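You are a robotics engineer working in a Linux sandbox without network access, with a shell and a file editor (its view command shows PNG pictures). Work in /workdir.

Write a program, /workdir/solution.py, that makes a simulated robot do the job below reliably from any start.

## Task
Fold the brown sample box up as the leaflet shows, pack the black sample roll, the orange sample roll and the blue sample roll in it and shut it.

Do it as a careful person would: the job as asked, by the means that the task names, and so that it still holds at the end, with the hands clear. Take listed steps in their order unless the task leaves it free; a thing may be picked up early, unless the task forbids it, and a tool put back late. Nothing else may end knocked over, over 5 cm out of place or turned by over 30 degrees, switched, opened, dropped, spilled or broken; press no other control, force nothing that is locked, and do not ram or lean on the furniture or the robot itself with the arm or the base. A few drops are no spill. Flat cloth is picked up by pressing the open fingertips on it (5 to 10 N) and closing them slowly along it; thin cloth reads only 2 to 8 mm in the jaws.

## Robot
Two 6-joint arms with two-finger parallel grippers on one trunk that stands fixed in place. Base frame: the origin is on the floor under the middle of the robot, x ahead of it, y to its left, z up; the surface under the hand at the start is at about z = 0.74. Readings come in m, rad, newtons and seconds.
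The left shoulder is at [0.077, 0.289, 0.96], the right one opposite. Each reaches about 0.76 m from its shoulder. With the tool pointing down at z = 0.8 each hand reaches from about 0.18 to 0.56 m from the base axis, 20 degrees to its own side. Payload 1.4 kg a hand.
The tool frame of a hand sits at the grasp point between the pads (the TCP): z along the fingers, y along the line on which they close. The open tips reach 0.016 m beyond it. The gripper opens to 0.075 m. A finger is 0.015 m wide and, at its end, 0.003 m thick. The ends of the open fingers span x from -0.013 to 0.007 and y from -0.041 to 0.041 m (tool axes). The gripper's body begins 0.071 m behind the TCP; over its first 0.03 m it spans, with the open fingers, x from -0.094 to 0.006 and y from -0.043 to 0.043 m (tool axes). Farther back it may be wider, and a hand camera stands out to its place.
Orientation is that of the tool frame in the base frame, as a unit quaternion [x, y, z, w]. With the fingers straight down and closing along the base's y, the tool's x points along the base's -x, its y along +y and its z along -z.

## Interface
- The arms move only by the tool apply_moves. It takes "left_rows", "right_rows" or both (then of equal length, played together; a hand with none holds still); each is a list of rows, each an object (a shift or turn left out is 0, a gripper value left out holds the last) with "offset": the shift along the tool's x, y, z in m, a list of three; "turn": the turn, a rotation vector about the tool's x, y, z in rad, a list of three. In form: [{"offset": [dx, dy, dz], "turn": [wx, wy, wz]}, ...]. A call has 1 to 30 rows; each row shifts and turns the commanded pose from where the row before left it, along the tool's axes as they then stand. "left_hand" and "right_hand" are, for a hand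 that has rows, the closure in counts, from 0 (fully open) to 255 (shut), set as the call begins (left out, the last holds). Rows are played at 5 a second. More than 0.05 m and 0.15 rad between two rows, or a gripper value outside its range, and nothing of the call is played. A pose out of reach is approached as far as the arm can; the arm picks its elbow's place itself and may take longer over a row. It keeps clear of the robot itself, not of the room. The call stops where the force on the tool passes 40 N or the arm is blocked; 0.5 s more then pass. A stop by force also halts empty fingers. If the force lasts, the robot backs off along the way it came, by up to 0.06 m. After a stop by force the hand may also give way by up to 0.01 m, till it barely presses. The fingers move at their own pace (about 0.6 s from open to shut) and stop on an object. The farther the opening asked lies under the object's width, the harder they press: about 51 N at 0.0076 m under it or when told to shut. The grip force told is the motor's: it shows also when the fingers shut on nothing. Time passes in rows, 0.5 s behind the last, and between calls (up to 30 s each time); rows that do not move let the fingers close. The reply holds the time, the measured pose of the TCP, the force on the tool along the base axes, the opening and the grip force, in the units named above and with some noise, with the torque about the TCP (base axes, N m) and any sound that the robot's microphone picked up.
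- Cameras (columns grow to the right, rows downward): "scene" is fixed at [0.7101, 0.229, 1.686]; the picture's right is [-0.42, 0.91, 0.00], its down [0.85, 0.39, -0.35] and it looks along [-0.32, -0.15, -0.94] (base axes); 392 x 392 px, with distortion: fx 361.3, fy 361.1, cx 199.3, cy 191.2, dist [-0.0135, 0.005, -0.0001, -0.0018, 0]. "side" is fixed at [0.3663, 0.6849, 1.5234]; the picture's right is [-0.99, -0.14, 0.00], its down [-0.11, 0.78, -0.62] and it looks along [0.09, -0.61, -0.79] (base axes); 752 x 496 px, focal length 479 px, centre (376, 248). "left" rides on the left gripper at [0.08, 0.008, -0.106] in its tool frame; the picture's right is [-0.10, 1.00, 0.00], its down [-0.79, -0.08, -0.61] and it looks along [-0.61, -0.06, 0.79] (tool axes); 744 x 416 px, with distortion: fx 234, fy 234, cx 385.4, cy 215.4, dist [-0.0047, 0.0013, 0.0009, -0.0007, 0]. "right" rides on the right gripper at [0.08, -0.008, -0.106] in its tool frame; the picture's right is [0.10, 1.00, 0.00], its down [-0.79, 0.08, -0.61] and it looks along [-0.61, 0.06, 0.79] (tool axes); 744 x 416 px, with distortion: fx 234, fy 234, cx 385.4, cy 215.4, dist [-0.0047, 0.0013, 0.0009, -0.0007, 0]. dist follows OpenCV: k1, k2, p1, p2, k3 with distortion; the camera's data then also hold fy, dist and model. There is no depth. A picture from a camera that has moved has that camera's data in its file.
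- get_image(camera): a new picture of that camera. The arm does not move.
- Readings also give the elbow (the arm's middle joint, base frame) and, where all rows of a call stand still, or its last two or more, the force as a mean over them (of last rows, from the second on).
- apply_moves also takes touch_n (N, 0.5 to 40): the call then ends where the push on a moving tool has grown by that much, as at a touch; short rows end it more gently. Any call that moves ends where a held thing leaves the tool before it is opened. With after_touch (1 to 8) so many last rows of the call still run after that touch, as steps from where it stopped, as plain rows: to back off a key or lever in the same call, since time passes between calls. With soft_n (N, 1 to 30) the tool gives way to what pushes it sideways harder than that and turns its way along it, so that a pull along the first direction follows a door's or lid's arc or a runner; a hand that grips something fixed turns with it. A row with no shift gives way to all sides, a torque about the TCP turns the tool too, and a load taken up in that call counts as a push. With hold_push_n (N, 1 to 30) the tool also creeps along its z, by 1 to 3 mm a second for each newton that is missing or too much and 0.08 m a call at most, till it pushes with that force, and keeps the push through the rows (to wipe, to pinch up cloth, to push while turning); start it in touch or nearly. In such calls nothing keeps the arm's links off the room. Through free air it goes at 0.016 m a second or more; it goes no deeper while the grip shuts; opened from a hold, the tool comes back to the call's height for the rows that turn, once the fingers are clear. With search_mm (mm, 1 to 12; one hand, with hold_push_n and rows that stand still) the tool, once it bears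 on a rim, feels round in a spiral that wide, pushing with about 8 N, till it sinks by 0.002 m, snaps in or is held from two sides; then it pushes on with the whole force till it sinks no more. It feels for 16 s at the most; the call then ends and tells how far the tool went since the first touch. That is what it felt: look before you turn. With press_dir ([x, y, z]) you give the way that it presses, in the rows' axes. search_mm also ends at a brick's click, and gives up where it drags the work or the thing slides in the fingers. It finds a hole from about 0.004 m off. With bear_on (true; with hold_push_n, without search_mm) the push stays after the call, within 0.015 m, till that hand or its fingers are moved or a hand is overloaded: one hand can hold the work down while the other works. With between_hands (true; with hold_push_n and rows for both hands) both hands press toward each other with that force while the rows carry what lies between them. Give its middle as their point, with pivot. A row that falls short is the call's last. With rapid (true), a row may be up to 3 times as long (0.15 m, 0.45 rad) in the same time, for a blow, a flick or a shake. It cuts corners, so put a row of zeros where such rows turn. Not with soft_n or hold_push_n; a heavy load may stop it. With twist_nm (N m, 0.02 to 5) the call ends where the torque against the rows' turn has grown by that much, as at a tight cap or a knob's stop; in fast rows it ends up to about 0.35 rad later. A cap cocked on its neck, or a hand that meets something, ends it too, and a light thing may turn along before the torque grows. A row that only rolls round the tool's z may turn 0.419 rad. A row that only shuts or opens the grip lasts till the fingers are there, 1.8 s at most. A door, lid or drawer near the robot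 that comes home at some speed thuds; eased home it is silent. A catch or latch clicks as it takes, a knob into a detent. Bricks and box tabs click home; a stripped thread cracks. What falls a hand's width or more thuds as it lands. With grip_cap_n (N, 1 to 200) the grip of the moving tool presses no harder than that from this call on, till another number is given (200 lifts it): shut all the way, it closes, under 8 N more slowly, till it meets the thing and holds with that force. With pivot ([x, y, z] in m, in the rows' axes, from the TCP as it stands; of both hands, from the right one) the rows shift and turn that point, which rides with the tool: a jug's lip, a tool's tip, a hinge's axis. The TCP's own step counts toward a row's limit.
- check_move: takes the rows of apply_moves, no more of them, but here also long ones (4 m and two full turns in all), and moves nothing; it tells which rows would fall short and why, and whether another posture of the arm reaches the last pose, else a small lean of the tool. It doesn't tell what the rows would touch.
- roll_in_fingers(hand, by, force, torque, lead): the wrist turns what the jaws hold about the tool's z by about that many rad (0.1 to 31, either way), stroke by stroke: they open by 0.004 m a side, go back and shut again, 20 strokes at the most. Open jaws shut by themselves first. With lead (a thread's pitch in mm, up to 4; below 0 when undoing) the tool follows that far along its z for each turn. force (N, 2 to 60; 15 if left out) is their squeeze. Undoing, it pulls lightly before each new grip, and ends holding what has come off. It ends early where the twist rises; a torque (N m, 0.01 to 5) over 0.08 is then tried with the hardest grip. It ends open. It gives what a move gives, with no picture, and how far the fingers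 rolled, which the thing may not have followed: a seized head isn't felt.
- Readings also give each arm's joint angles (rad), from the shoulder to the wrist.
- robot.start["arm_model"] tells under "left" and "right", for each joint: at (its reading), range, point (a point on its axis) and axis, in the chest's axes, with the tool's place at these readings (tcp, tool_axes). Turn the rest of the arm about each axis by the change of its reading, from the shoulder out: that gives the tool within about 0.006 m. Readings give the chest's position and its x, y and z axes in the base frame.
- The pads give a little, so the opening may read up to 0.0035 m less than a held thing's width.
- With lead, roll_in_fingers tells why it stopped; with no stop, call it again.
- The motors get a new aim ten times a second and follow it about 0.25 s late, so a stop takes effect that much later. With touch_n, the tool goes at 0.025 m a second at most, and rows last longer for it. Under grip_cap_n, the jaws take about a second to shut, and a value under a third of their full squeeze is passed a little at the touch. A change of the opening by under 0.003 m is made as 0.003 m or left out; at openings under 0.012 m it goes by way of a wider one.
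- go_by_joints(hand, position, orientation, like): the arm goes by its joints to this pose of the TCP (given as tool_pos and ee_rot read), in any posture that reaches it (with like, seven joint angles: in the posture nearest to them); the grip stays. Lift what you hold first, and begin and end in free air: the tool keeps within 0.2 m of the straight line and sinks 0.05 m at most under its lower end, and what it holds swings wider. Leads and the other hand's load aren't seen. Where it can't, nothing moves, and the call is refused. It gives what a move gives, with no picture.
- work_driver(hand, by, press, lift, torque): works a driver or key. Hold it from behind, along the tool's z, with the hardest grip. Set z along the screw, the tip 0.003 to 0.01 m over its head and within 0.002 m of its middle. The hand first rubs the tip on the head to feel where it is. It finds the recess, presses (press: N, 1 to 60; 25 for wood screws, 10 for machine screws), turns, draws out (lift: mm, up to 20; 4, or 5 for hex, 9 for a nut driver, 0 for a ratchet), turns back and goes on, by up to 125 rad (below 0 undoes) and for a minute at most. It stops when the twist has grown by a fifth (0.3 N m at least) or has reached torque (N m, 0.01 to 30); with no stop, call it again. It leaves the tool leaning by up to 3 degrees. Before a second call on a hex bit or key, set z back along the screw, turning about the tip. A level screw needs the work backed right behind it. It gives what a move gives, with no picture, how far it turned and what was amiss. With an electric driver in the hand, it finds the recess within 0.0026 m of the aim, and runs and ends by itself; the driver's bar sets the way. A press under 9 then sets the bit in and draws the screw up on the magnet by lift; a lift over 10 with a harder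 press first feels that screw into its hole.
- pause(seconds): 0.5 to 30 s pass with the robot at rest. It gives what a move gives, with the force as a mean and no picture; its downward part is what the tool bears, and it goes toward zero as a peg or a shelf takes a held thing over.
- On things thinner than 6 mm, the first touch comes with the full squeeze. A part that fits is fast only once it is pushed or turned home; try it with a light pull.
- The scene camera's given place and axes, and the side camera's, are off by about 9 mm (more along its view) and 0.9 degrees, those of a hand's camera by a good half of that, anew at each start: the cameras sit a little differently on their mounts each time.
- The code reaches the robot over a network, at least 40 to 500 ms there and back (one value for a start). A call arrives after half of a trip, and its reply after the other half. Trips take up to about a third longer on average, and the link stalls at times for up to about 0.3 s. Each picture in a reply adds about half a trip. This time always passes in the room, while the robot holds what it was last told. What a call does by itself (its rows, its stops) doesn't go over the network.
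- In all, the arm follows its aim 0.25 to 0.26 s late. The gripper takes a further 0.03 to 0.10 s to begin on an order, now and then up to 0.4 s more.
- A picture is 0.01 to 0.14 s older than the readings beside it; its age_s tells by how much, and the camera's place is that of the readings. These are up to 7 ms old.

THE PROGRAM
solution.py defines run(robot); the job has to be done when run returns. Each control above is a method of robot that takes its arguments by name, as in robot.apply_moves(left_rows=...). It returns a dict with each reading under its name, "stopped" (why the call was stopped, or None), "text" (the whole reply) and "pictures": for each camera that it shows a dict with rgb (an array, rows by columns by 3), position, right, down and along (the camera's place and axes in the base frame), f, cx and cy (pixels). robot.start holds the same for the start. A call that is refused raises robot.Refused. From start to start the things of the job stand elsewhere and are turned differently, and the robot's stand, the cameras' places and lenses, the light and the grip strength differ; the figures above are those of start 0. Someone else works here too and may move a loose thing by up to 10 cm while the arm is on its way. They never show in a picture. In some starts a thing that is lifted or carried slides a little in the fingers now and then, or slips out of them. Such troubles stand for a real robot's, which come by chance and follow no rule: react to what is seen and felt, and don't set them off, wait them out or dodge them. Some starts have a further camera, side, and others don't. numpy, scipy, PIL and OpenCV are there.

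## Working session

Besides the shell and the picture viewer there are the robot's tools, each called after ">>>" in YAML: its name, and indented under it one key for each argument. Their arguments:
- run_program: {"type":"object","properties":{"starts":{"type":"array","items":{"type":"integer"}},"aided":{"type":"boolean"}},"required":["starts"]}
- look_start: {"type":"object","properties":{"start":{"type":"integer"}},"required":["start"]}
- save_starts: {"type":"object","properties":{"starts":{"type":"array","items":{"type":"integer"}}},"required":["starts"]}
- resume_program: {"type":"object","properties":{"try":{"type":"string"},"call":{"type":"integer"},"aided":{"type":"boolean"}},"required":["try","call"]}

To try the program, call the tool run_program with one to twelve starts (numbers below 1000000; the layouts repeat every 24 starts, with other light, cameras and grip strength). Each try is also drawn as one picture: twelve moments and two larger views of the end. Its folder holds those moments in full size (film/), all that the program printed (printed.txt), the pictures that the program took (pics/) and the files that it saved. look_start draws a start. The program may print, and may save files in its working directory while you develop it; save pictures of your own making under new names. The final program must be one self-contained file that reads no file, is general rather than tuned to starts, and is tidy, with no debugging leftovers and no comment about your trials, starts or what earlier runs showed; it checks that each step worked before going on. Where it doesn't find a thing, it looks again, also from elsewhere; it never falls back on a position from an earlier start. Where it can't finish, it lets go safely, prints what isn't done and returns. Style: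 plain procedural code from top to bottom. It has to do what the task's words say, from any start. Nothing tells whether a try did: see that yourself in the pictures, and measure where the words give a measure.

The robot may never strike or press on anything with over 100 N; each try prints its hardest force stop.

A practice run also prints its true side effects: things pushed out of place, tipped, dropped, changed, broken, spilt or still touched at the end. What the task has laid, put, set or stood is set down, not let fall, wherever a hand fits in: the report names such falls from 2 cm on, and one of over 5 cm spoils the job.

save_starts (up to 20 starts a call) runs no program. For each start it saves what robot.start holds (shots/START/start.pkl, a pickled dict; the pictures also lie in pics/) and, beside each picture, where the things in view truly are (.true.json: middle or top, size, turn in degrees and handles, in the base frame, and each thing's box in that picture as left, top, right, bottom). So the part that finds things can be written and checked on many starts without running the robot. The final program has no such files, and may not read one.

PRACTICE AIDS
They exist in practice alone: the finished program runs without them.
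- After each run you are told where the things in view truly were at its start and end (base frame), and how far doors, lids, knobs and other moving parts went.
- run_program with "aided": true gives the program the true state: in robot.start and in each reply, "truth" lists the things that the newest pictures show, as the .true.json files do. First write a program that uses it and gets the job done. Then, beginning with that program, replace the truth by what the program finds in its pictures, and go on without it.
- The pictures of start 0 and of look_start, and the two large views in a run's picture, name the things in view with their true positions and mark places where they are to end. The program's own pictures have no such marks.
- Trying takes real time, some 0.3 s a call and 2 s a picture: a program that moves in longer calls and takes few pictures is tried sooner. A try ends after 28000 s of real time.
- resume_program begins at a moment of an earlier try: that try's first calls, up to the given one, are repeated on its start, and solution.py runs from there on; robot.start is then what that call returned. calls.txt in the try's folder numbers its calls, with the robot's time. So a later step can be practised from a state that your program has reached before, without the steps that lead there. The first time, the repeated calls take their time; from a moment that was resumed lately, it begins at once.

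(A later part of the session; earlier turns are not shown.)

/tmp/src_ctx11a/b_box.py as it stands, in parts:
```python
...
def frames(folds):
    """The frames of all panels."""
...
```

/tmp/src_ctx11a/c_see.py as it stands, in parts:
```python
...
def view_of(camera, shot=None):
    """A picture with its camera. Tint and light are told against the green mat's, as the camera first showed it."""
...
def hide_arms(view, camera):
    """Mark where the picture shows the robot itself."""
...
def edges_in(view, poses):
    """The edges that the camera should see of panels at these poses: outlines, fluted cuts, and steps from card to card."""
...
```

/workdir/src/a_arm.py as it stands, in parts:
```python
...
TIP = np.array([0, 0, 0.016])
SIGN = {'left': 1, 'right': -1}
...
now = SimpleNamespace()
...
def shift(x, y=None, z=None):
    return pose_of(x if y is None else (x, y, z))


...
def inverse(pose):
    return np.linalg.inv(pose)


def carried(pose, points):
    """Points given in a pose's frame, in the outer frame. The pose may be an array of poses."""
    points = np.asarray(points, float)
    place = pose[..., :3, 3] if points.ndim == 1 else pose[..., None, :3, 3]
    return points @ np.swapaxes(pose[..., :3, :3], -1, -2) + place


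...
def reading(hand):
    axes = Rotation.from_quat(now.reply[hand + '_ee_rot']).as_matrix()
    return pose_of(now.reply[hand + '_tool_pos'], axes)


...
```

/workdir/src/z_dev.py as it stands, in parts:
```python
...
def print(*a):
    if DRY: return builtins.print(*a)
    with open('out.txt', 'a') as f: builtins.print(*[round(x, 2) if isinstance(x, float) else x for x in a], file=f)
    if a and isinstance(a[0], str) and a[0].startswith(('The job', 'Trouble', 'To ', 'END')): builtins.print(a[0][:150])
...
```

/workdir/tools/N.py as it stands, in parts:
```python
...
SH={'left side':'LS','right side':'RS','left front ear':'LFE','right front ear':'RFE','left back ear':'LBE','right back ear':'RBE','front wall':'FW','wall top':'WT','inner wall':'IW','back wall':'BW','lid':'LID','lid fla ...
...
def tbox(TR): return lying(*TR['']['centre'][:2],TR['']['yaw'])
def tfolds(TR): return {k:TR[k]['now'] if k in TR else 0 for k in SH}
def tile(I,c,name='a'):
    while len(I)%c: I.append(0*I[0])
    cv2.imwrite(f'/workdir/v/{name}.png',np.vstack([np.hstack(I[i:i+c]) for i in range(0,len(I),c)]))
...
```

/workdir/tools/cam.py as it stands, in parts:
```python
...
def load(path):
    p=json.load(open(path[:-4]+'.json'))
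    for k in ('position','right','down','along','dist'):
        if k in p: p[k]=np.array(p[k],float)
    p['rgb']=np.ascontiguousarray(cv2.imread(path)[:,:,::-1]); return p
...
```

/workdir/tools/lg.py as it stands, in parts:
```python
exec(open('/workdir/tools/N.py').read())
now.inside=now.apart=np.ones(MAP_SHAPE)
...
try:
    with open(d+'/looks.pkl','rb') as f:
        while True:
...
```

```bash
cd /workdir; python3 tools/lg.py 69:11 682 714 left BW,LID,FL | cut -c1-170; python3 tools/lg.py 69:2 639 654 left BW,LID,FL | cut -c1-170;  python3 tools/lg.py 69:11 696 712 right BW,LID,FL | cut -c1-170; ls runs/069_start18/pics | head -80 | tr '\n' ' '
```

```text
682 s [-90,400,191] [-9,1,1] r [-74,387,192] c [-92,397,194] w0 F [0,0,0] B [428,17,11] BW43 LID11 FL77 
683 s [-16,288,198] [1,11,-47] r [-6,276,193] c [-17,285,200] w0 F [-1,-1,0] B [428,17,11] BW44 LID11 FL77 
684 look: seen-true [16,-10,7] [-3,-5,-2] tips [-6,-4,9] q0.82
685 s [4,234,123] [0,10,-48] r [10,238,118] c [0,232,122] w0 F [0,1,0] B [428,17,11] BW44 LID11 FL77 
686 s [1,161,148] [0,10,-48] r [4,169,147] c [-1,159,150] w0 F [-1,1,-1] B [427,15,11] BW54 LID11 FL77 
687 s [0,127,156] [0,9,-41] r [2,135,158] c [0,125,160] w0 F [-2,1,-2] B [427,15,11] BW64 LID13 FL77 
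688 s [1,97,164] [0,10,-37] r [2,105,167] c [-1,94,164] w0 F [0,2,0] B [427,15,11] BW72 LID15 FL77 
689 s [1,63,160] [0,10,-32] r [1,71,167] c [-1,61,161] w0 F [-3,1,-1] B [427,15,11] BW83 LID17 FL77 
690 s [1,39,152] [0,10,-27] r [0,53,160] c [-1,36,152] w0 F [-1,2,2] B [428,8,10] BW87 LID19 FL77 
691 s [1,19,138] [0,9,-22] r [0,33,148] c [-1,14,137] w0 F [3,0,0] B [428,8,10] BW90 LID26 FL77 
692 s [0,4,125] [0,9,-22] r [0,16,136] c [-2,1,123] w0 F [-2,3,1] B [428,8,10] BW90 LID36 FL77 
693 s [-1,-14,106] [0,9,-22] r [0,-2,117] c [-2,-15,102] w0 F [-2,3,1] B [428,8,10] BW91 LID50 FL77 
694 s [-2,-26,82] [0,9,-22] r [2,-15,94] c [-2,-26,78] w0 F [-1,1,1] B [428,8,10] BW90 LID64 FL77 
695 s [-3,-33,57] [0,9,-22] r [2,-24,70] c [-2,-32,53] w0 F [-3,3,2] B [428,8,10] BW90 LID77 FL77 
696 s [-3,-34,52] [0,9,-22] r [2,-25,65] c [-3,-32,39] w0 F [-1,2,5] B [429,8,10] BW90 LID79 FL72 
697 s [-3,-34,53] [0,9,-22] r [2,-24,65] c [-3,-32,39] w0 F [-2,2,6] B [429,8,10] BW90 LID79 FL72 
698 s [-3,-34,53] [0,9,-22] r [2,-25,65] c [-3,-32,39] w0 F [-2,3,5] B [429,8,10] BW92 LID79 FL67 
699 s [-2,-34,53] [0,9,-22] r [2,-25,66] c [-3,-32,39] w0 F [-1,3,6] B [429,8,11] BW92 LID79 FL61 
700 s [-2,-34,53] [0,9,-22] r [2,-25,66] c [-3,-32,39] w0 F [-1,3,7] B [430,8,11] BW92 LID79 FL66 
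701 s [-2,-34,53] [0,9,-22] r [2,-25,66] c [-3,-32,39] w0 F [-2,4,7] B [430,8,11] BW92 LID79 FL68 
702 s [-1,-34,53] [0,9,-22] r [1,-25,66] c [-3,-32,39] w0 F [-2,4,7] B [431,8,11] BW91 LID79 FL75 
703 s [0,-34,55] [0,9,-22] r [1,-24,68] c [-3,-32,39] w0 F [-2,4,9] B [432,8,11] BW91 LID78 FL82 
704 s [1,-34,57] [0,9,-23] r [1,-24,69] c [-3,-32,39] w0 F [-2,5,10] B [433,8,12] BW91 LID77 FL90 
705 s [1,-34,56] [0,9,-22] r [1,-25,69] c [-3,-32,39] w0 F [-2,4,7] B [433,9,12] BW88 LID80 FL128 
706 s [2,-32,56] [0,9,-22] r [1,-24,69] c [-3,-32,39] w0 F [-2,5,9] B [433,10,12] BW87 LID82 FL129 
707 s [3,-30,55] [0,9,-22] r [1,-24,68] c [-3,-32,39] w0 F [-3,6,8] B [434,12,13] BW86 LID83 FL129 
708 s [3,-30,55] [1,9,-22] r [1,-24,68] c [-3,-32,39] w0 F [-2,6,8] B [434,12,13] BW85 LID83 FL130 
709 s [4,-27,55] [1,9,-22] r [1,-24,68] c [-3,-32,39] w0 F [-2,7,10] B [434,15,13] BW86 LID83 FL130 
710 s [4,-24,55] [1,9,-21] r [1,-25,68] c [-3,-32,39] w0 F [-1,8,11] B [434,18,13] BW86 LID83 FL130 
711 s [4,-21,56] [1,9,-20] r [1,-25,68] c [-3,-32,39] w0 F [-1,7,12] B [433,21,14] BW86 LID83 FL131 
712 s [4,-30,54] [0,10,-21] r [1,-29,67] c [-3,-32,39] w0 F [0,2,3] B [434,17,13] BW89 LID80 FL93 
713 s [5,-32,51] [0,10,-22] r [1,-29,64] c [-15,-14,13] w0 F [-2,4,12] B [436,15,13] BW89 LID80 FL93 
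714 s [-1,-26,32] [1,8,-20] r [0,-27,45] c [-15,-14,13] w0 F [1,0,3] B [431,18,13] BW89 LID92 FL88 
639 s [-90,360,193] [-6,0,1] r [-103,353,193] c [-88,361,194] w0 F [-1,0,0] B [400,32,3] BW45 LID13 FL82 
640 s [-23,240,202] [-1,10,-47] r [-29,235,204] c [-20,241,203] w0 F [0,0,0] B [400,32,3] BW46 LID13 FL82 
641 look: seen-true [9,6,-1] [-1,2,3] tips [-7,3,-2] q0.91
642 s [1,216,135] [0,10,-48] r [-2,219,132] c [0,215,135] w0 F [-1,1,1] B [400,32,3] BW46 LID13 FL82 
643 s [-2,143,153] [0,9,-45] r [-1,147,151] c [-1,143,156] w0 F [2,2,1] B [400,32,3] BW60 LID14 FL82 
644 s [-3,110,158] [0,9,-38] r [0,113,155] c [-1,109,163] w0 F [1,1,-1] B [400,32,3] BW70 LID16 FL82 
645 s [-1,80,162] [0,10,-34] r [3,90,160] c [0,78,163] w0 F [-5,1,-1] B [401,25,3] BW76 LID18 FL82 
646 s [-2,50,157] [0,10,-29] r [4,60,154] c [0,48,158] w0 F [-5,3,-1] B [400,25,3] BW85 LID20 FL82 
647 s [-1,27,146] [0,10,-25] r [4,37,144] c [0,24,146] w0 F [-1,2,0] B [401,25,3] BW91 LID25 FL82 
648 s [-2,4,132] [0,10,-22] r [4,15,130] c [-1,4,130] w0 F [1,0,1] B [401,25,3] BW91 LID38 FL82 
649 s [-2,-13,113] [0,9,-23] r [4,-3,111] c [-1,-13,109] w0 F [-1,0,2] B [401,25,3] BW91 LID52 FL82 
650 s [-2,-27,90] [0,9,-22] r [4,-17,88] c [-2,-24,84] w0 F [0,1,1] B [401,25,3] BW91 LID66 FL82 
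651 s [-2,-34,67] [0,9,-22] r [3,-24,65] c [-3,-31,58] w0 F [0,2,5] B [401,25,3] BW91 LID78 FL81 
652 s [-2,-34,66] [0,10,-22] r [3,-24,64] c [-5,-30,35] w0 F [-2,5,14] B [401,25,3] BW91 LID78 FL81 
653 s [-2,-35,53] [0,9,-22] r [3,-26,51] c [-9,-23,27] w0 F [2,0,9] B [401,25,3] BW91 LID86 FL40 
654 s [-2,-35,51] [0,9,-22] r [3,-25,49] c [-9,-23,27] w0 F [0,0,6] B [401,25,3] BW91 LID87 FL-11 
696 s [-1,-95,12] [0,0,35] r [3,-82,9] c [2,-94,14] w0 F [-1,-1,0] B [429,8,10] BW90 LID79 FL72 
697 s [-5,-98,42] [0,-1,35] r [-2,-84,38] c [0,-97,50] w0 F [-3,0,-3] B [429,8,10] BW90 LID79 FL72 
698 s [-3,-99,44] [0,-1,34] r [0,-84,40] c [5,-96,58] w0 F [5,0,-3] B [429,8,10] BW92 LID79 FL67 
699 s [-3,-102,46] [0,-1,34] r [-2,-87,42] c [8,-94,65] w0 F [-5,-1,-3] B [429,8,11] BW92 LID79 FL61 
700 s [-2,-99,45] [-1,0,33] r [-1,-84,41] c [8,-82,65] w0 F [1,-2,-3] B [430,8,11] BW92 LID79 FL66 
701 s [-1,-96,45] [0,0,33] r [-1,-82,41] c [8,-73,69] w0 F [-1,-4,-4] B [430,8,11] BW92 LID79 FL68 
702 s [0,-93,44] [0,0,33] r [-1,-78,40] c [7,-64,74] w0 F [3,-5,-4] B [431,8,11] BW91 LID79 FL75 
703 s [1,-89,45] [1,0,34] r [-1,-74,41] c [6,-55,78] w0 F [-9,-6,-4] B [432,8,11] BW91 LID78 FL82 
704 s [2,-85,47] [1,1,34] r [-2,-70,43] c [5,-46,83] w0 F [-8,-5,-6] B [433,8,12] BW91 LID77 FL90 
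705 s [-1,-67,57] [1,0,38] r [-5,-53,52] c [4,-37,87] w0 F [1,-5,-5] B [433,9,12] BW88 LID80 FL128 
706 s [-1,-64,56] [1,0,39] r [-5,-51,51] c [2,-28,92] w0 F [-8,-7,-5] B [433,10,12] BW87 LID82 FL129 
707 s [1,-61,56] [2,1,39] r [-5,-50,51] c [0,-20,97] w0 F [-8,-8,-5] B [434,12,13] BW86 LID83 FL129 
708 s [3,-60,57] [2,2,39] r [-4,-48,52] c [-2,-11,103] w0 F [1,-8,-6] B [434,12,13] BW85 LID83 FL130 
709 s [3,-57,57] [2,2,40] r [-4,-48,52] c [-4,-3,108] w0 F [2,-11,-7] B [434,15,13] BW86 LID83 FL130 
710 s [4,-53,58] [3,2,40] r [-4,-47,52] c [-6,5,113] w0 F [-3,-10,-7] B [434,18,13] BW86 LID83 FL130 
711 s [4,-48,59] [3,3,41] r [-4,-46,53] c [-9,12,119] w0 F [-1,-10,-7] B [433,21,14] BW86 LID83 FL131 
712 s [1,-91,59] [1,1,36] r [-8,-84,55] c [8,-94,65] w0 F [-3,0,0] B [434,17,13] BW89 LID80 FL93 
000_left.json 000_left.png 000_right.json 000_right.png 000_scene.json 000_scene.png 000_side.json 000_side.png 004_scene.json 004_scene.png 005_scene.json 005_scene.png 006_left.json 006_left.png 007_right.json 007_right.png 008_scene.json 008_scene.png 009_scene.json 009_scene.png 010_scene.json 010_scene.png 013_right.json 013_right.png 018_right.json 018_right.png 033_right.json 033_right.png 037_right.json 037_right.png 052_scene.json 052_scene.png 053_scene.json 053_scene.png 054_scene.json 054_scene.png 055_right.json 055_right.png 059_right.json 059_right.png 067_left.json 067_left.png 070_left.json 070_left.png 096_left.json 096_left.png 108_left.json 108_left.png 112_left.json 112_left.png 114_left.json 114_left.png 120_left.json 120_left.png 131_left.json 131_left.png 135_left.json 135_left.png 139_right.json 139_right.png 145_left.json 145_left.png 150_left.json 150_left.png 155_left.json 155_left.png 163_left.json 163_left.png 166_left.json 166_left.png 171_left.json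 171_left.png 176_left.json 176_left.png 184_left.json 184_left.png 190_right.json 190_right.png 195_left.json 195_left.png 
```

```bash
cd /workdir; python3 - <<'E'
exec(open('tools/N.py').read())
d='runs/069_start18'
L={}
with open(d+'/looks.pkl','rb') as f:
    try:
        while True:
            x=pickle.load(f); L[x[0]]=x
    except EOFError: pass
I=[]
for n in (231,235):
    x=L[n]; st=pickle.loads(x[3]); vars(now).update(st); now.reply=x[4]
    import json
    j=json.load(open(f'{d}/pics/{n}_right.json')); im=cv2.imread(f'{d}/pics/{n}_right.png'); j['rgb']=im[...,::-1].copy()
    v=view_of('right',j); hide_arms(v,'right')
    e=edges_in(v,x[9]@frames(x[8]))
    for p,k in zip(e.pixels,e.kinds): cv2.circle(im,tuple(np.int32(p)),1,[(0,0,255),(255,0,0),(0,255,255)][k],-1)
    I.append(im); print(n,{SH[k]:round(v) for k,v in x[8].items()}, {SH[k]:round(v) for k,v in tfolds(x[5]).items()}); E=inverse(tbox(x[5]))@x[9]; print(E[:3,3]*1000,np.degrees(Rotation.from_matrix(E[:3,:3]).as_rotvec()))
tile(I,1)
E
python3 tools/lg.py 69:18 229 240 right LS,RS | cut -c1-170
```

```text
229 s [-193,-329,200] [-17,-3,0] r [-204,-316,192] c [-192,-327,202] w30 F [1,-1,0] B [383,-21,17] LS87 RS88 
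230 s [-84,-37,54] [88,-20,-1] r [-93,-23,44] c [-84,-39,54] w30 F [0,0,1] B [383,-21,17] LS87 RS88 
231 look: seen-true [4,10,-13] [1,-1,1] tips [8,0,-14] q0.61
232 s [-85,-32,47] [90,-22,-4] r [-80,-22,16] c [-85,-34,47] w30 F [-2,-1,2] B [383,-21,17] LS87 RS88 
233 s [-86,-34,46] [90,-22,-4] r [-80,-25,15] c [-85,-36,47] w30 F [1,1,1] B [383,-21,17] LS87 RS88 
234 s [-85,-35,46] [90,-22,-4] r [-80,-25,15] c [-84,-35,48] w30 F [-1,0,1] B [383,-21,17] LS87 RS88 
235 look: seen-true [-1,10,-12] [2,-2,1] tips [8,0,-14] q0.54
236 s [-75,-41,38] [91,-24,-6] r [-79,-25,6] c [-82,-46,20] w30 F [-2,4,14] B [388,-25,18] LS86 RS88 
237 s [-76,-41,37] [91,-23,-6] r [-79,-25,5] c [-88,-49,5] w30 F [-3,6,16] B [388,-25,18] LS86 RS88 
238 s [-79,-44,39] [91,-24,-6] r [-82,-24,6] c [-88,-49,5] w2 F [-4,3,17] B [389,-29,18] LS84 RS88 
239 s [-73,-81,57] [87,32,-4] r [-80,-23,32] c [-97,-87,35] w2 F [-3,0,17] B [399,-53,18] LS86 RS88 
240 s [-73,-81,57] [87,32,-4] r [-79,-24,32] c [-97,-87,35] w2 F [-3,-1,18] B [399,-53,17] LS86 RS88 Traceback (most recent call last):
  File "<stdin>", line 13, in <module>
FileNotFoundError: [Errno 2] No such file or directory: 'runs/069_start18/pics/231_right.json'
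```

View /workdir/v/a.png

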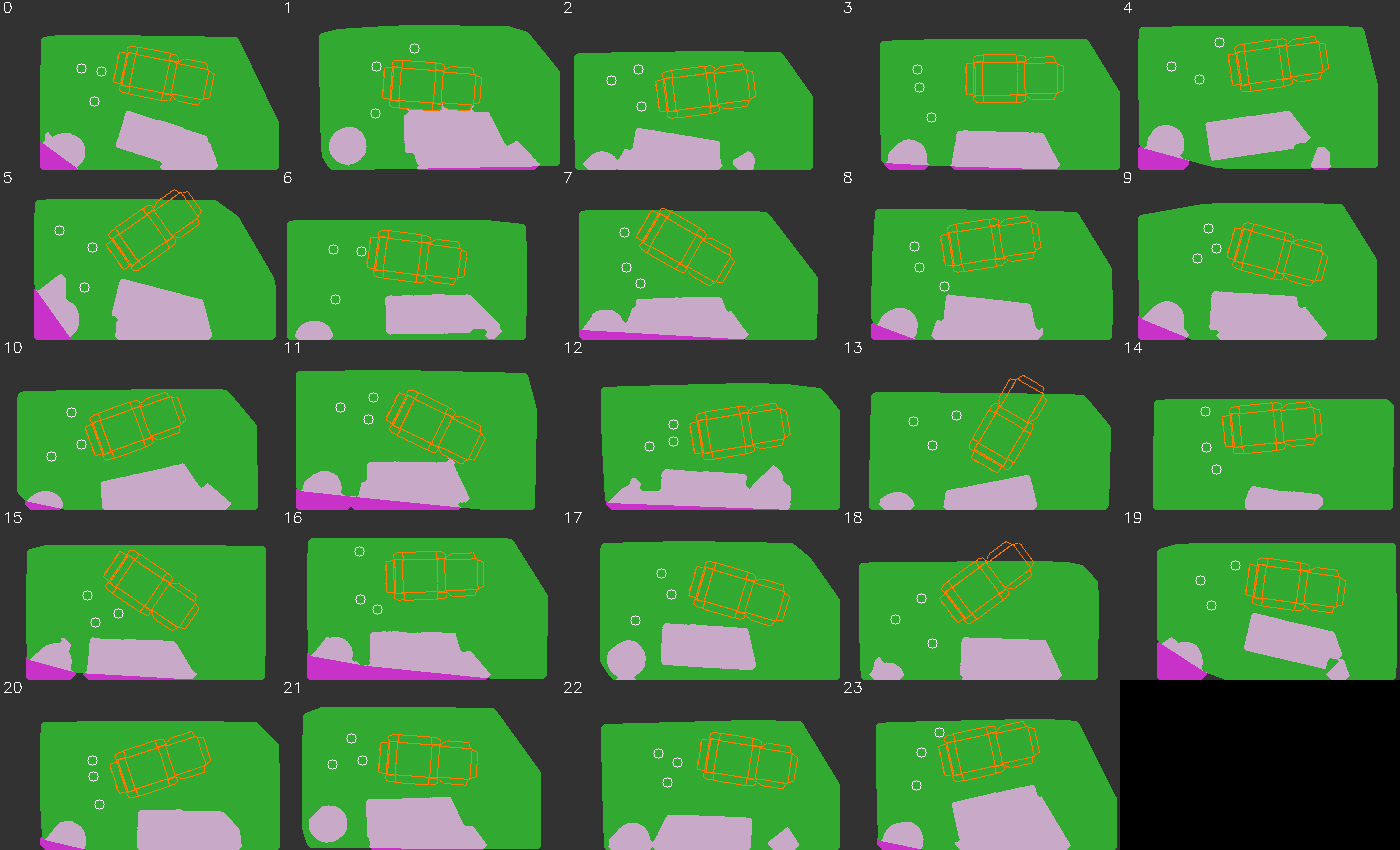

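```bash
cd /workdir; cat > tools/looks.py <<'E'
exec(open('/workdir/tools/N.py').read())
def looks(d):
    L={}
    try:
        with open(d+'/looks.pkl','rb') as f:
            while True:
                x=pickle.load(f); L[x[0]]=x
    except (EOFError,FileNotFoundError): pass
    return L
def load_view(d,n,h):
    fs=[f for f in glob.glob(f'{d}/pics/*_{h}.json') if abs(int(f.split('/')[-1].split('_')[0])-n)<=1]
    f=min(fs,key=lambda f:abs(int(f.split('/')[-1].split('_')[0])-n+.9))
    j=json.load(open(f)); im=cv2.imread(f[:-4]+'png'); j['rgb']=im[...,::-1].copy(); return j,im
E
python3 - <<'E'
exec(open('tools/looks.py').read())
for d in sorted(glob.glob('runs/069_start*')):
    L=looks(d)
    for h in SIGN:
        out=[]; tips=None
        for n,x in L.items():
            if x[1]!=h or not x[7] or x[5][''].get('tilt',0)>2: continue
            st=pickle.loads(x[3]); now.reply=x[4]; tips=st['tips'][h]
            s=carried(inverse(x[9])@reading(h)@shift(tips),TIP); r=carried(inverse(tbox(x[5]))@reading(h),TIP)
            out.append((s-r)*1000)
        if out: out=np.array(out); print(d[-7:],h[0],'tips',(tips*1000).round(0),'n',len(out),'mean',out.mean(0).round(0),'sd',out.std(0).round(0),'z',' '.join('%.0f'%z for z in out[:14,2]))
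E
ls runs/069_start18/pics | grep -E "^2[23]"
```

```text
_start1 l tips [ 1.  4. -7.] n 15 mean [ 7. 17. -4.] sd [2. 1. 2.] z -1 -3 -6 -2 -5 -6 -3 -5 -6 -3 -5 -6 -2 -5
_start1 r tips [-3. -1. -4.] n 1 mean [-3.  5.  6.] sd [0. 0. 0.] z 6
start11 l tips [-6. -4.  9.] n 64 mean [ 2.  6. -1.] sd [4. 5. 5.] z 4 4 1 2 2 1 1 1 0 1 1 0 0 1
start11 r tips [-2. -3.  5.] n 29 mean [ -1. -11.  -5.] sd [3. 3. 5.] z -13 -1 -9 -6 -3 -8 -3 0 -6 -21 -12 -14 2 -2
start14 l tips [-4.  5.  3.] n 64 mean [ 1.  5. -2.] sd [5. 4. 2.] z -2 -2 -3 -4 -5 -4 -3 -4 -4 -4 -4 -5 -4 -4
start14 r tips [-2. -3. -1.] n 32 mean [-1. -2.  1.] sd [2. 1. 2.] z -6 1 0 2 4 3 1 3 3 1 3 3 -1 -4
start16 l tips [-0. -3. 10.] n 47 mean [ 2.  4. -4.] sd [4. 6. 3.] z -1 -3 -6 -6 -3 -2 -2 -2 -2 -3 -1 2 -1 -0
start16 r tips [ 3.  0. -6.] n 33 mean [-0. -9. -3.] sd [2. 3. 3.] z -7 -1 -9 2 1 -1 1 0 -0 -3 -3 -0 -2 -4
start18 l tips [ 7.  2. -4.] n 21 mean [-1.  2.  1.] sd [2. 3. 1.] z 3 1 -0 -0 -1 0 1 2 1 -1 1 2 1 2
start18 r tips [  8.  -0. -14.] n 20 mean [ -0. -11.   2.] sd [ 3.  5. 11.] z -2 2 -6 6 4 -1 3 2 0 -1 -4 31 33 0
start19 l tips [-1. -3. -3.] n 11 mean [ 2. -3.  0.] sd [5. 4. 4.] z 7 5 4 2 -1 -2 -3 -3 -5 1 2
start19 r tips [-6.  7.  2.] n 3 mean [ 5. -2. -4.] sd [1. 3. 2.] z -1 -5 -5
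_start2 l tips [-7.  3. -2.] n 70 mean [ 1.  2. -1.] sd [2. 3. 4.] z -3 -3 -4 -3 -4 -3 -2 -2 -3 -3 -2 -3 -2 -1
_start2 r tips [ 7. -1. -5.] n 36 mean [-2. -2. -0.] sd [2. 2. 4.] z -3 -6 4 -3 4 5 -6 0 3 3 0 1 -7 -6
start22 l tips [-8.  2.  7.] n 30 mean [-1.  2.  1.] sd [1. 2. 1.] z 0 1 0 1 1 0 2 1 0 1 1 0 1 1
start22 r tips [-2. -2.  5.] n 3 mean [  7. -10. -17.] sd [ 6. 24.  5.] z -11 -24 -14
_start4 l tips [-3. -4.  8.] n 22 mean [ 1.  1. -0.] sd [2. 3. 2.] z -0 1 -2 0 -3 0 -4 -1 -0 3 3 -4 1 2
_start4 r tips [-8. -1.  6.] n 15 mean [-0. -4. -0.] sd [2. 1. 2.] z -4 -2 -1 -1 1 2 1 1 1 2 -2 -1 -3 -2
_start6 l tips [-3. -0. -7.] n 49 mean [-1. -7.  0.] sd [1. 1. 2.] z -2 -3 -4 -2 -3 -3 1 -0 -2 0 -0 -2 0 -0
_start6 r tips [ 1.  5. -0.] n 3 mean [ 2. -2.  1.] sd [0. 1. 0.] z 1 1 1
_start7 l tips [5. 1. 3.] n 51 mean [-1.  0.  1.] sd [2. 2. 3.] z -2 -2 -2 0 1 0 0 -0 -1 -4 -3 -1 1 5
_start7 r tips [ 1. -4.  0.] n 32 mean [ -1. -10.  -3.] sd [3. 3. 3.] z -8 -1 -7 -1 0 -1 1 1 -0 -5 -5 -1 -3 -5
_start9 l tips [ 5. -4. -4.] n 26 mean [ 2. -6.  3.] sd [3. 3. 7.] z -5 -7 -2 10 8 9 7 7 6 9 7 5 7 7
_start9 r tips [ 2. -4. -4.] n 2 mean [ 4. -8. -5.] sd [1. 0. 1.] z -4 -6
220_right.json
220_right.png
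225_right.json
225_right.png
233_right.json
233_right.png
236_right.json
236_right.png
```

```bash
cd /workdir; for s in 4 2 16; do a=$(grep -A3 "== 6" runs/069_start$s/out.txt | grep -m1 hold_down | cut -d' ' -f1); echo "== $s $a"; python3 tools/lg.py 69:$s $((a+10)) $((a+24)) right FW,WT,IW,LFE | cut -c1-170 | sed 's/ B \[[^]]*\]//; s/ r \[[^]]*\]//'; done
```

```text
== 4 256
266 s [-31,-104,65] [0,26,20] c [-44,-85,62] w50 F [2,-4,1] LFE90 FW91 WT10 IW7 
267 s [-31,-94,63] [0,26,14] c [-51,-72,51] w50 F [0,-4,4] LFE91 FW91 WT29 IW12 
268 s [-31,-85,52] [0,25,8] c [-57,-70,38] w50 F [-3,-2,3] LFE91 FW91 WT63 IW12 
269 s [-32,-85,48] [0,25,7] c [-67,-77,23] w50 F [1,-1,7] LFE91 FW91 WT72 IW11 
270 s [-32,-85,45] [0,26,7] c [-62,-77,23] w50 F [1,-2,5] LFE92 FW91 WT81 IW11 
271 s [-32,-84,41] [0,25,6] c [-60,-77,21] w50 F [0,-1,4] LFE91 FW91 WT89 IW11 
272 s [-32,-85,39] [0,26,5] c [-60,-76,18] w50 F [3,-3,5] LFE91 FW91 WT94 IW11 
273 s [-33,-84,36] [0,26,5] c [-72,-75,8] w50 F [1,-1,7] LFE90 FW91 WT98 IW14 
274 s [-33,-82,34] [0,25,5] c [-67,-75,8] w50 F [-1,-2,8] LFE90 FW91 WT98 IW16 
275 s [-51,-71,16] [0,22,6] c [-79,-74,-1] w50 F [0,3,3] LFE89 FW85 WT94 IW23 
276 s [-58,-76,6] [0,20,3] c [-74,-73,-15] w50 F [-3,-4,16] LFE87 FW64 WT53 IW11 
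277 s [-56,-83,9] [0,20,0] c [-36,-83,9] w5 F [-4,-1,8] LFE90 FW90 WT7 
278 s [-56,-83,9] [0,20,0] c [-36,-83,9] w5 F [-6,0,8] LFE90 FW90 WT7 
279 s [-57,-84,9] [0,20,0] c [-56,-83,9] w5 F [0,-3,-2] LFE90 FW90 WT7 
280 s [-57,-84,9] [0,20,0] c [-56,-83,9] w5 F [-2,-1,0] LFE90 FW90 WT7 
== 2 329
339 s [-33,-102,68] [0,26,20] c [-38,-89,68] w49 F [-3,-7,1] LFE90 FW91 WT12 IW8 
340 s [-33,-90,64] [0,26,14] c [-44,-79,57] w50 F [-2,-5,4] LFE92 FW91 WT41 IW12 
341 s [-34,-83,54] [0,25,8] c [-50,-81,41] w50 F [-3,-6,5] LFE92 FW91 WT75 IW11 
342 s [-35,-83,49] [0,25,7] c [-62,-95,26] w50 F [0,-1,5] LFE92 FW91 WT87 IW11 
343 s [-35,-83,46] [0,25,7] c [-57,-91,26] w50 F [-1,-4,7] LFE91 FW91 WT96 IW12 
344 s [-34,-81,44] [0,25,6] c [-55,-90,24] w50 F [-2,-4,6] LFE91 FW91 WT98 IW13 
345 s [-35,-81,41] [0,25,6] c [-65,-97,14] w50 F [0,-2,8] LFE91 FW91 WT98 IW18 
346 s [-43,-79,27] [0,23,6] c [-76,-103,4] w50 F [-1,1,5] LFE90 FW91 WT98 IW39 
347 s [-45,-77,16] [1,23,4] c [-69,-98,-6] w50 F [-1,-1,9] LFE90 FW90 WT98 IW45 
348 s [-45,-76,16] [1,23,3] c [-63,-94,-11] w50 F [-4,-4,14] LFE90 FW90 WT98 IW45 
349 s [-45,-76,16] [1,22,2] c [-73,-100,-19] w50 F [0,-1,17] LFE90 FW90 WT97 IW45 
350 s [-46,-76,16] [1,22,2] c [-83,-106,-26] w50 F [-3,-3,19] LFE90 FW90 WT97 IW45 
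351 s [-46,-78,15] [1,22,2] c [-96,-120,-33] w50 F [-4,-2,22] LFE90 FW90 WT97 IW45 
352 s [-48,-80,14] [1,22,2] c [-100,-134,-34] w50 F [-1,1,22] LFE90 FW89 WT97 IW45 
353 s [-49,-81,13] [1,21,1] c [-105,-148,-34] w50 F [-2,2,23] LFE89 FW89 WT97 IW45 
== 16 274
284 s [-33,-102,67] [0,26,20] c [-39,-89,67] w50 F [-1,-5,2] LFE90 FW91 WT11 IW7 
285 s [-33,-90,65] [0,26,14] c [-45,-79,56] w50 F [-1,-6,5] LFE93 FW91 WT33 IW12 
286 s [-33,-82,55] [0,26,9] c [-51,-80,42] w50 F [-1,-2,7] LFE93 FW91 WT69 IW11 
287 s [-34,-81,50] [-1,25,8] c [-64,-92,28] w50 F [1,-1,7] LFE93 FW91 WT80 IW10 
288 s [-35,-81,46] [0,25,7] c [-58,-89,27] w50 F [-3,-3,7] LFE93 FW91 WT92 IW11 
289 s [-34,-79,44] [0,25,7] c [-56,-87,24] w50 F [-4,-3,8] LFE92 FW91 WT96 IW11 
290 s [-35,-78,41] [0,25,7] c [-67,-93,15] w50 F [-3,-3,8] LFE92 FW91 WT98 IW15 
291 s [-35,-74,38] [0,25,7] c [-61,-90,16] w50 F [0,-1,7] LFE92 FW91 WT98 IW18 
292 s [-38,-73,31] [0,25,7] c [-72,-96,6] w50 F [2,2,5] LFE91 FW91 WT98 IW29 
293 s [-45,-69,17] [0,23,6] c [-66,-93,3] w50 F [-1,2,3] LFE90 FW91 WT98 IW36 
294 s [-45,-68,14] [1,23,4] c [-60,-89,-6] w50 F [-5,-2,8] LFE90 FW90 WT98 IW35 
295 s [-44,-68,14] [1,23,4] c [-55,-87,-5] w50 F [-4,-1,9] LFE90 FW90 WT98 IW35 
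296 s [-45,-68,14] [1,23,3] c [-65,-92,-12] w50 F [-3,-1,11] LFE90 FW90 WT97 IW35 
297 s [-45,-68,13] [1,23,4] c [-76,-97,-19] w50 F [-2,1,18] LFE90 FW89 WT98 IW35 
298 s [-42,-76,16] [0,23,2] c [-36,-83,9] w8 F [-2,0,4] LFE90 FW90 WT71 IW109 
```

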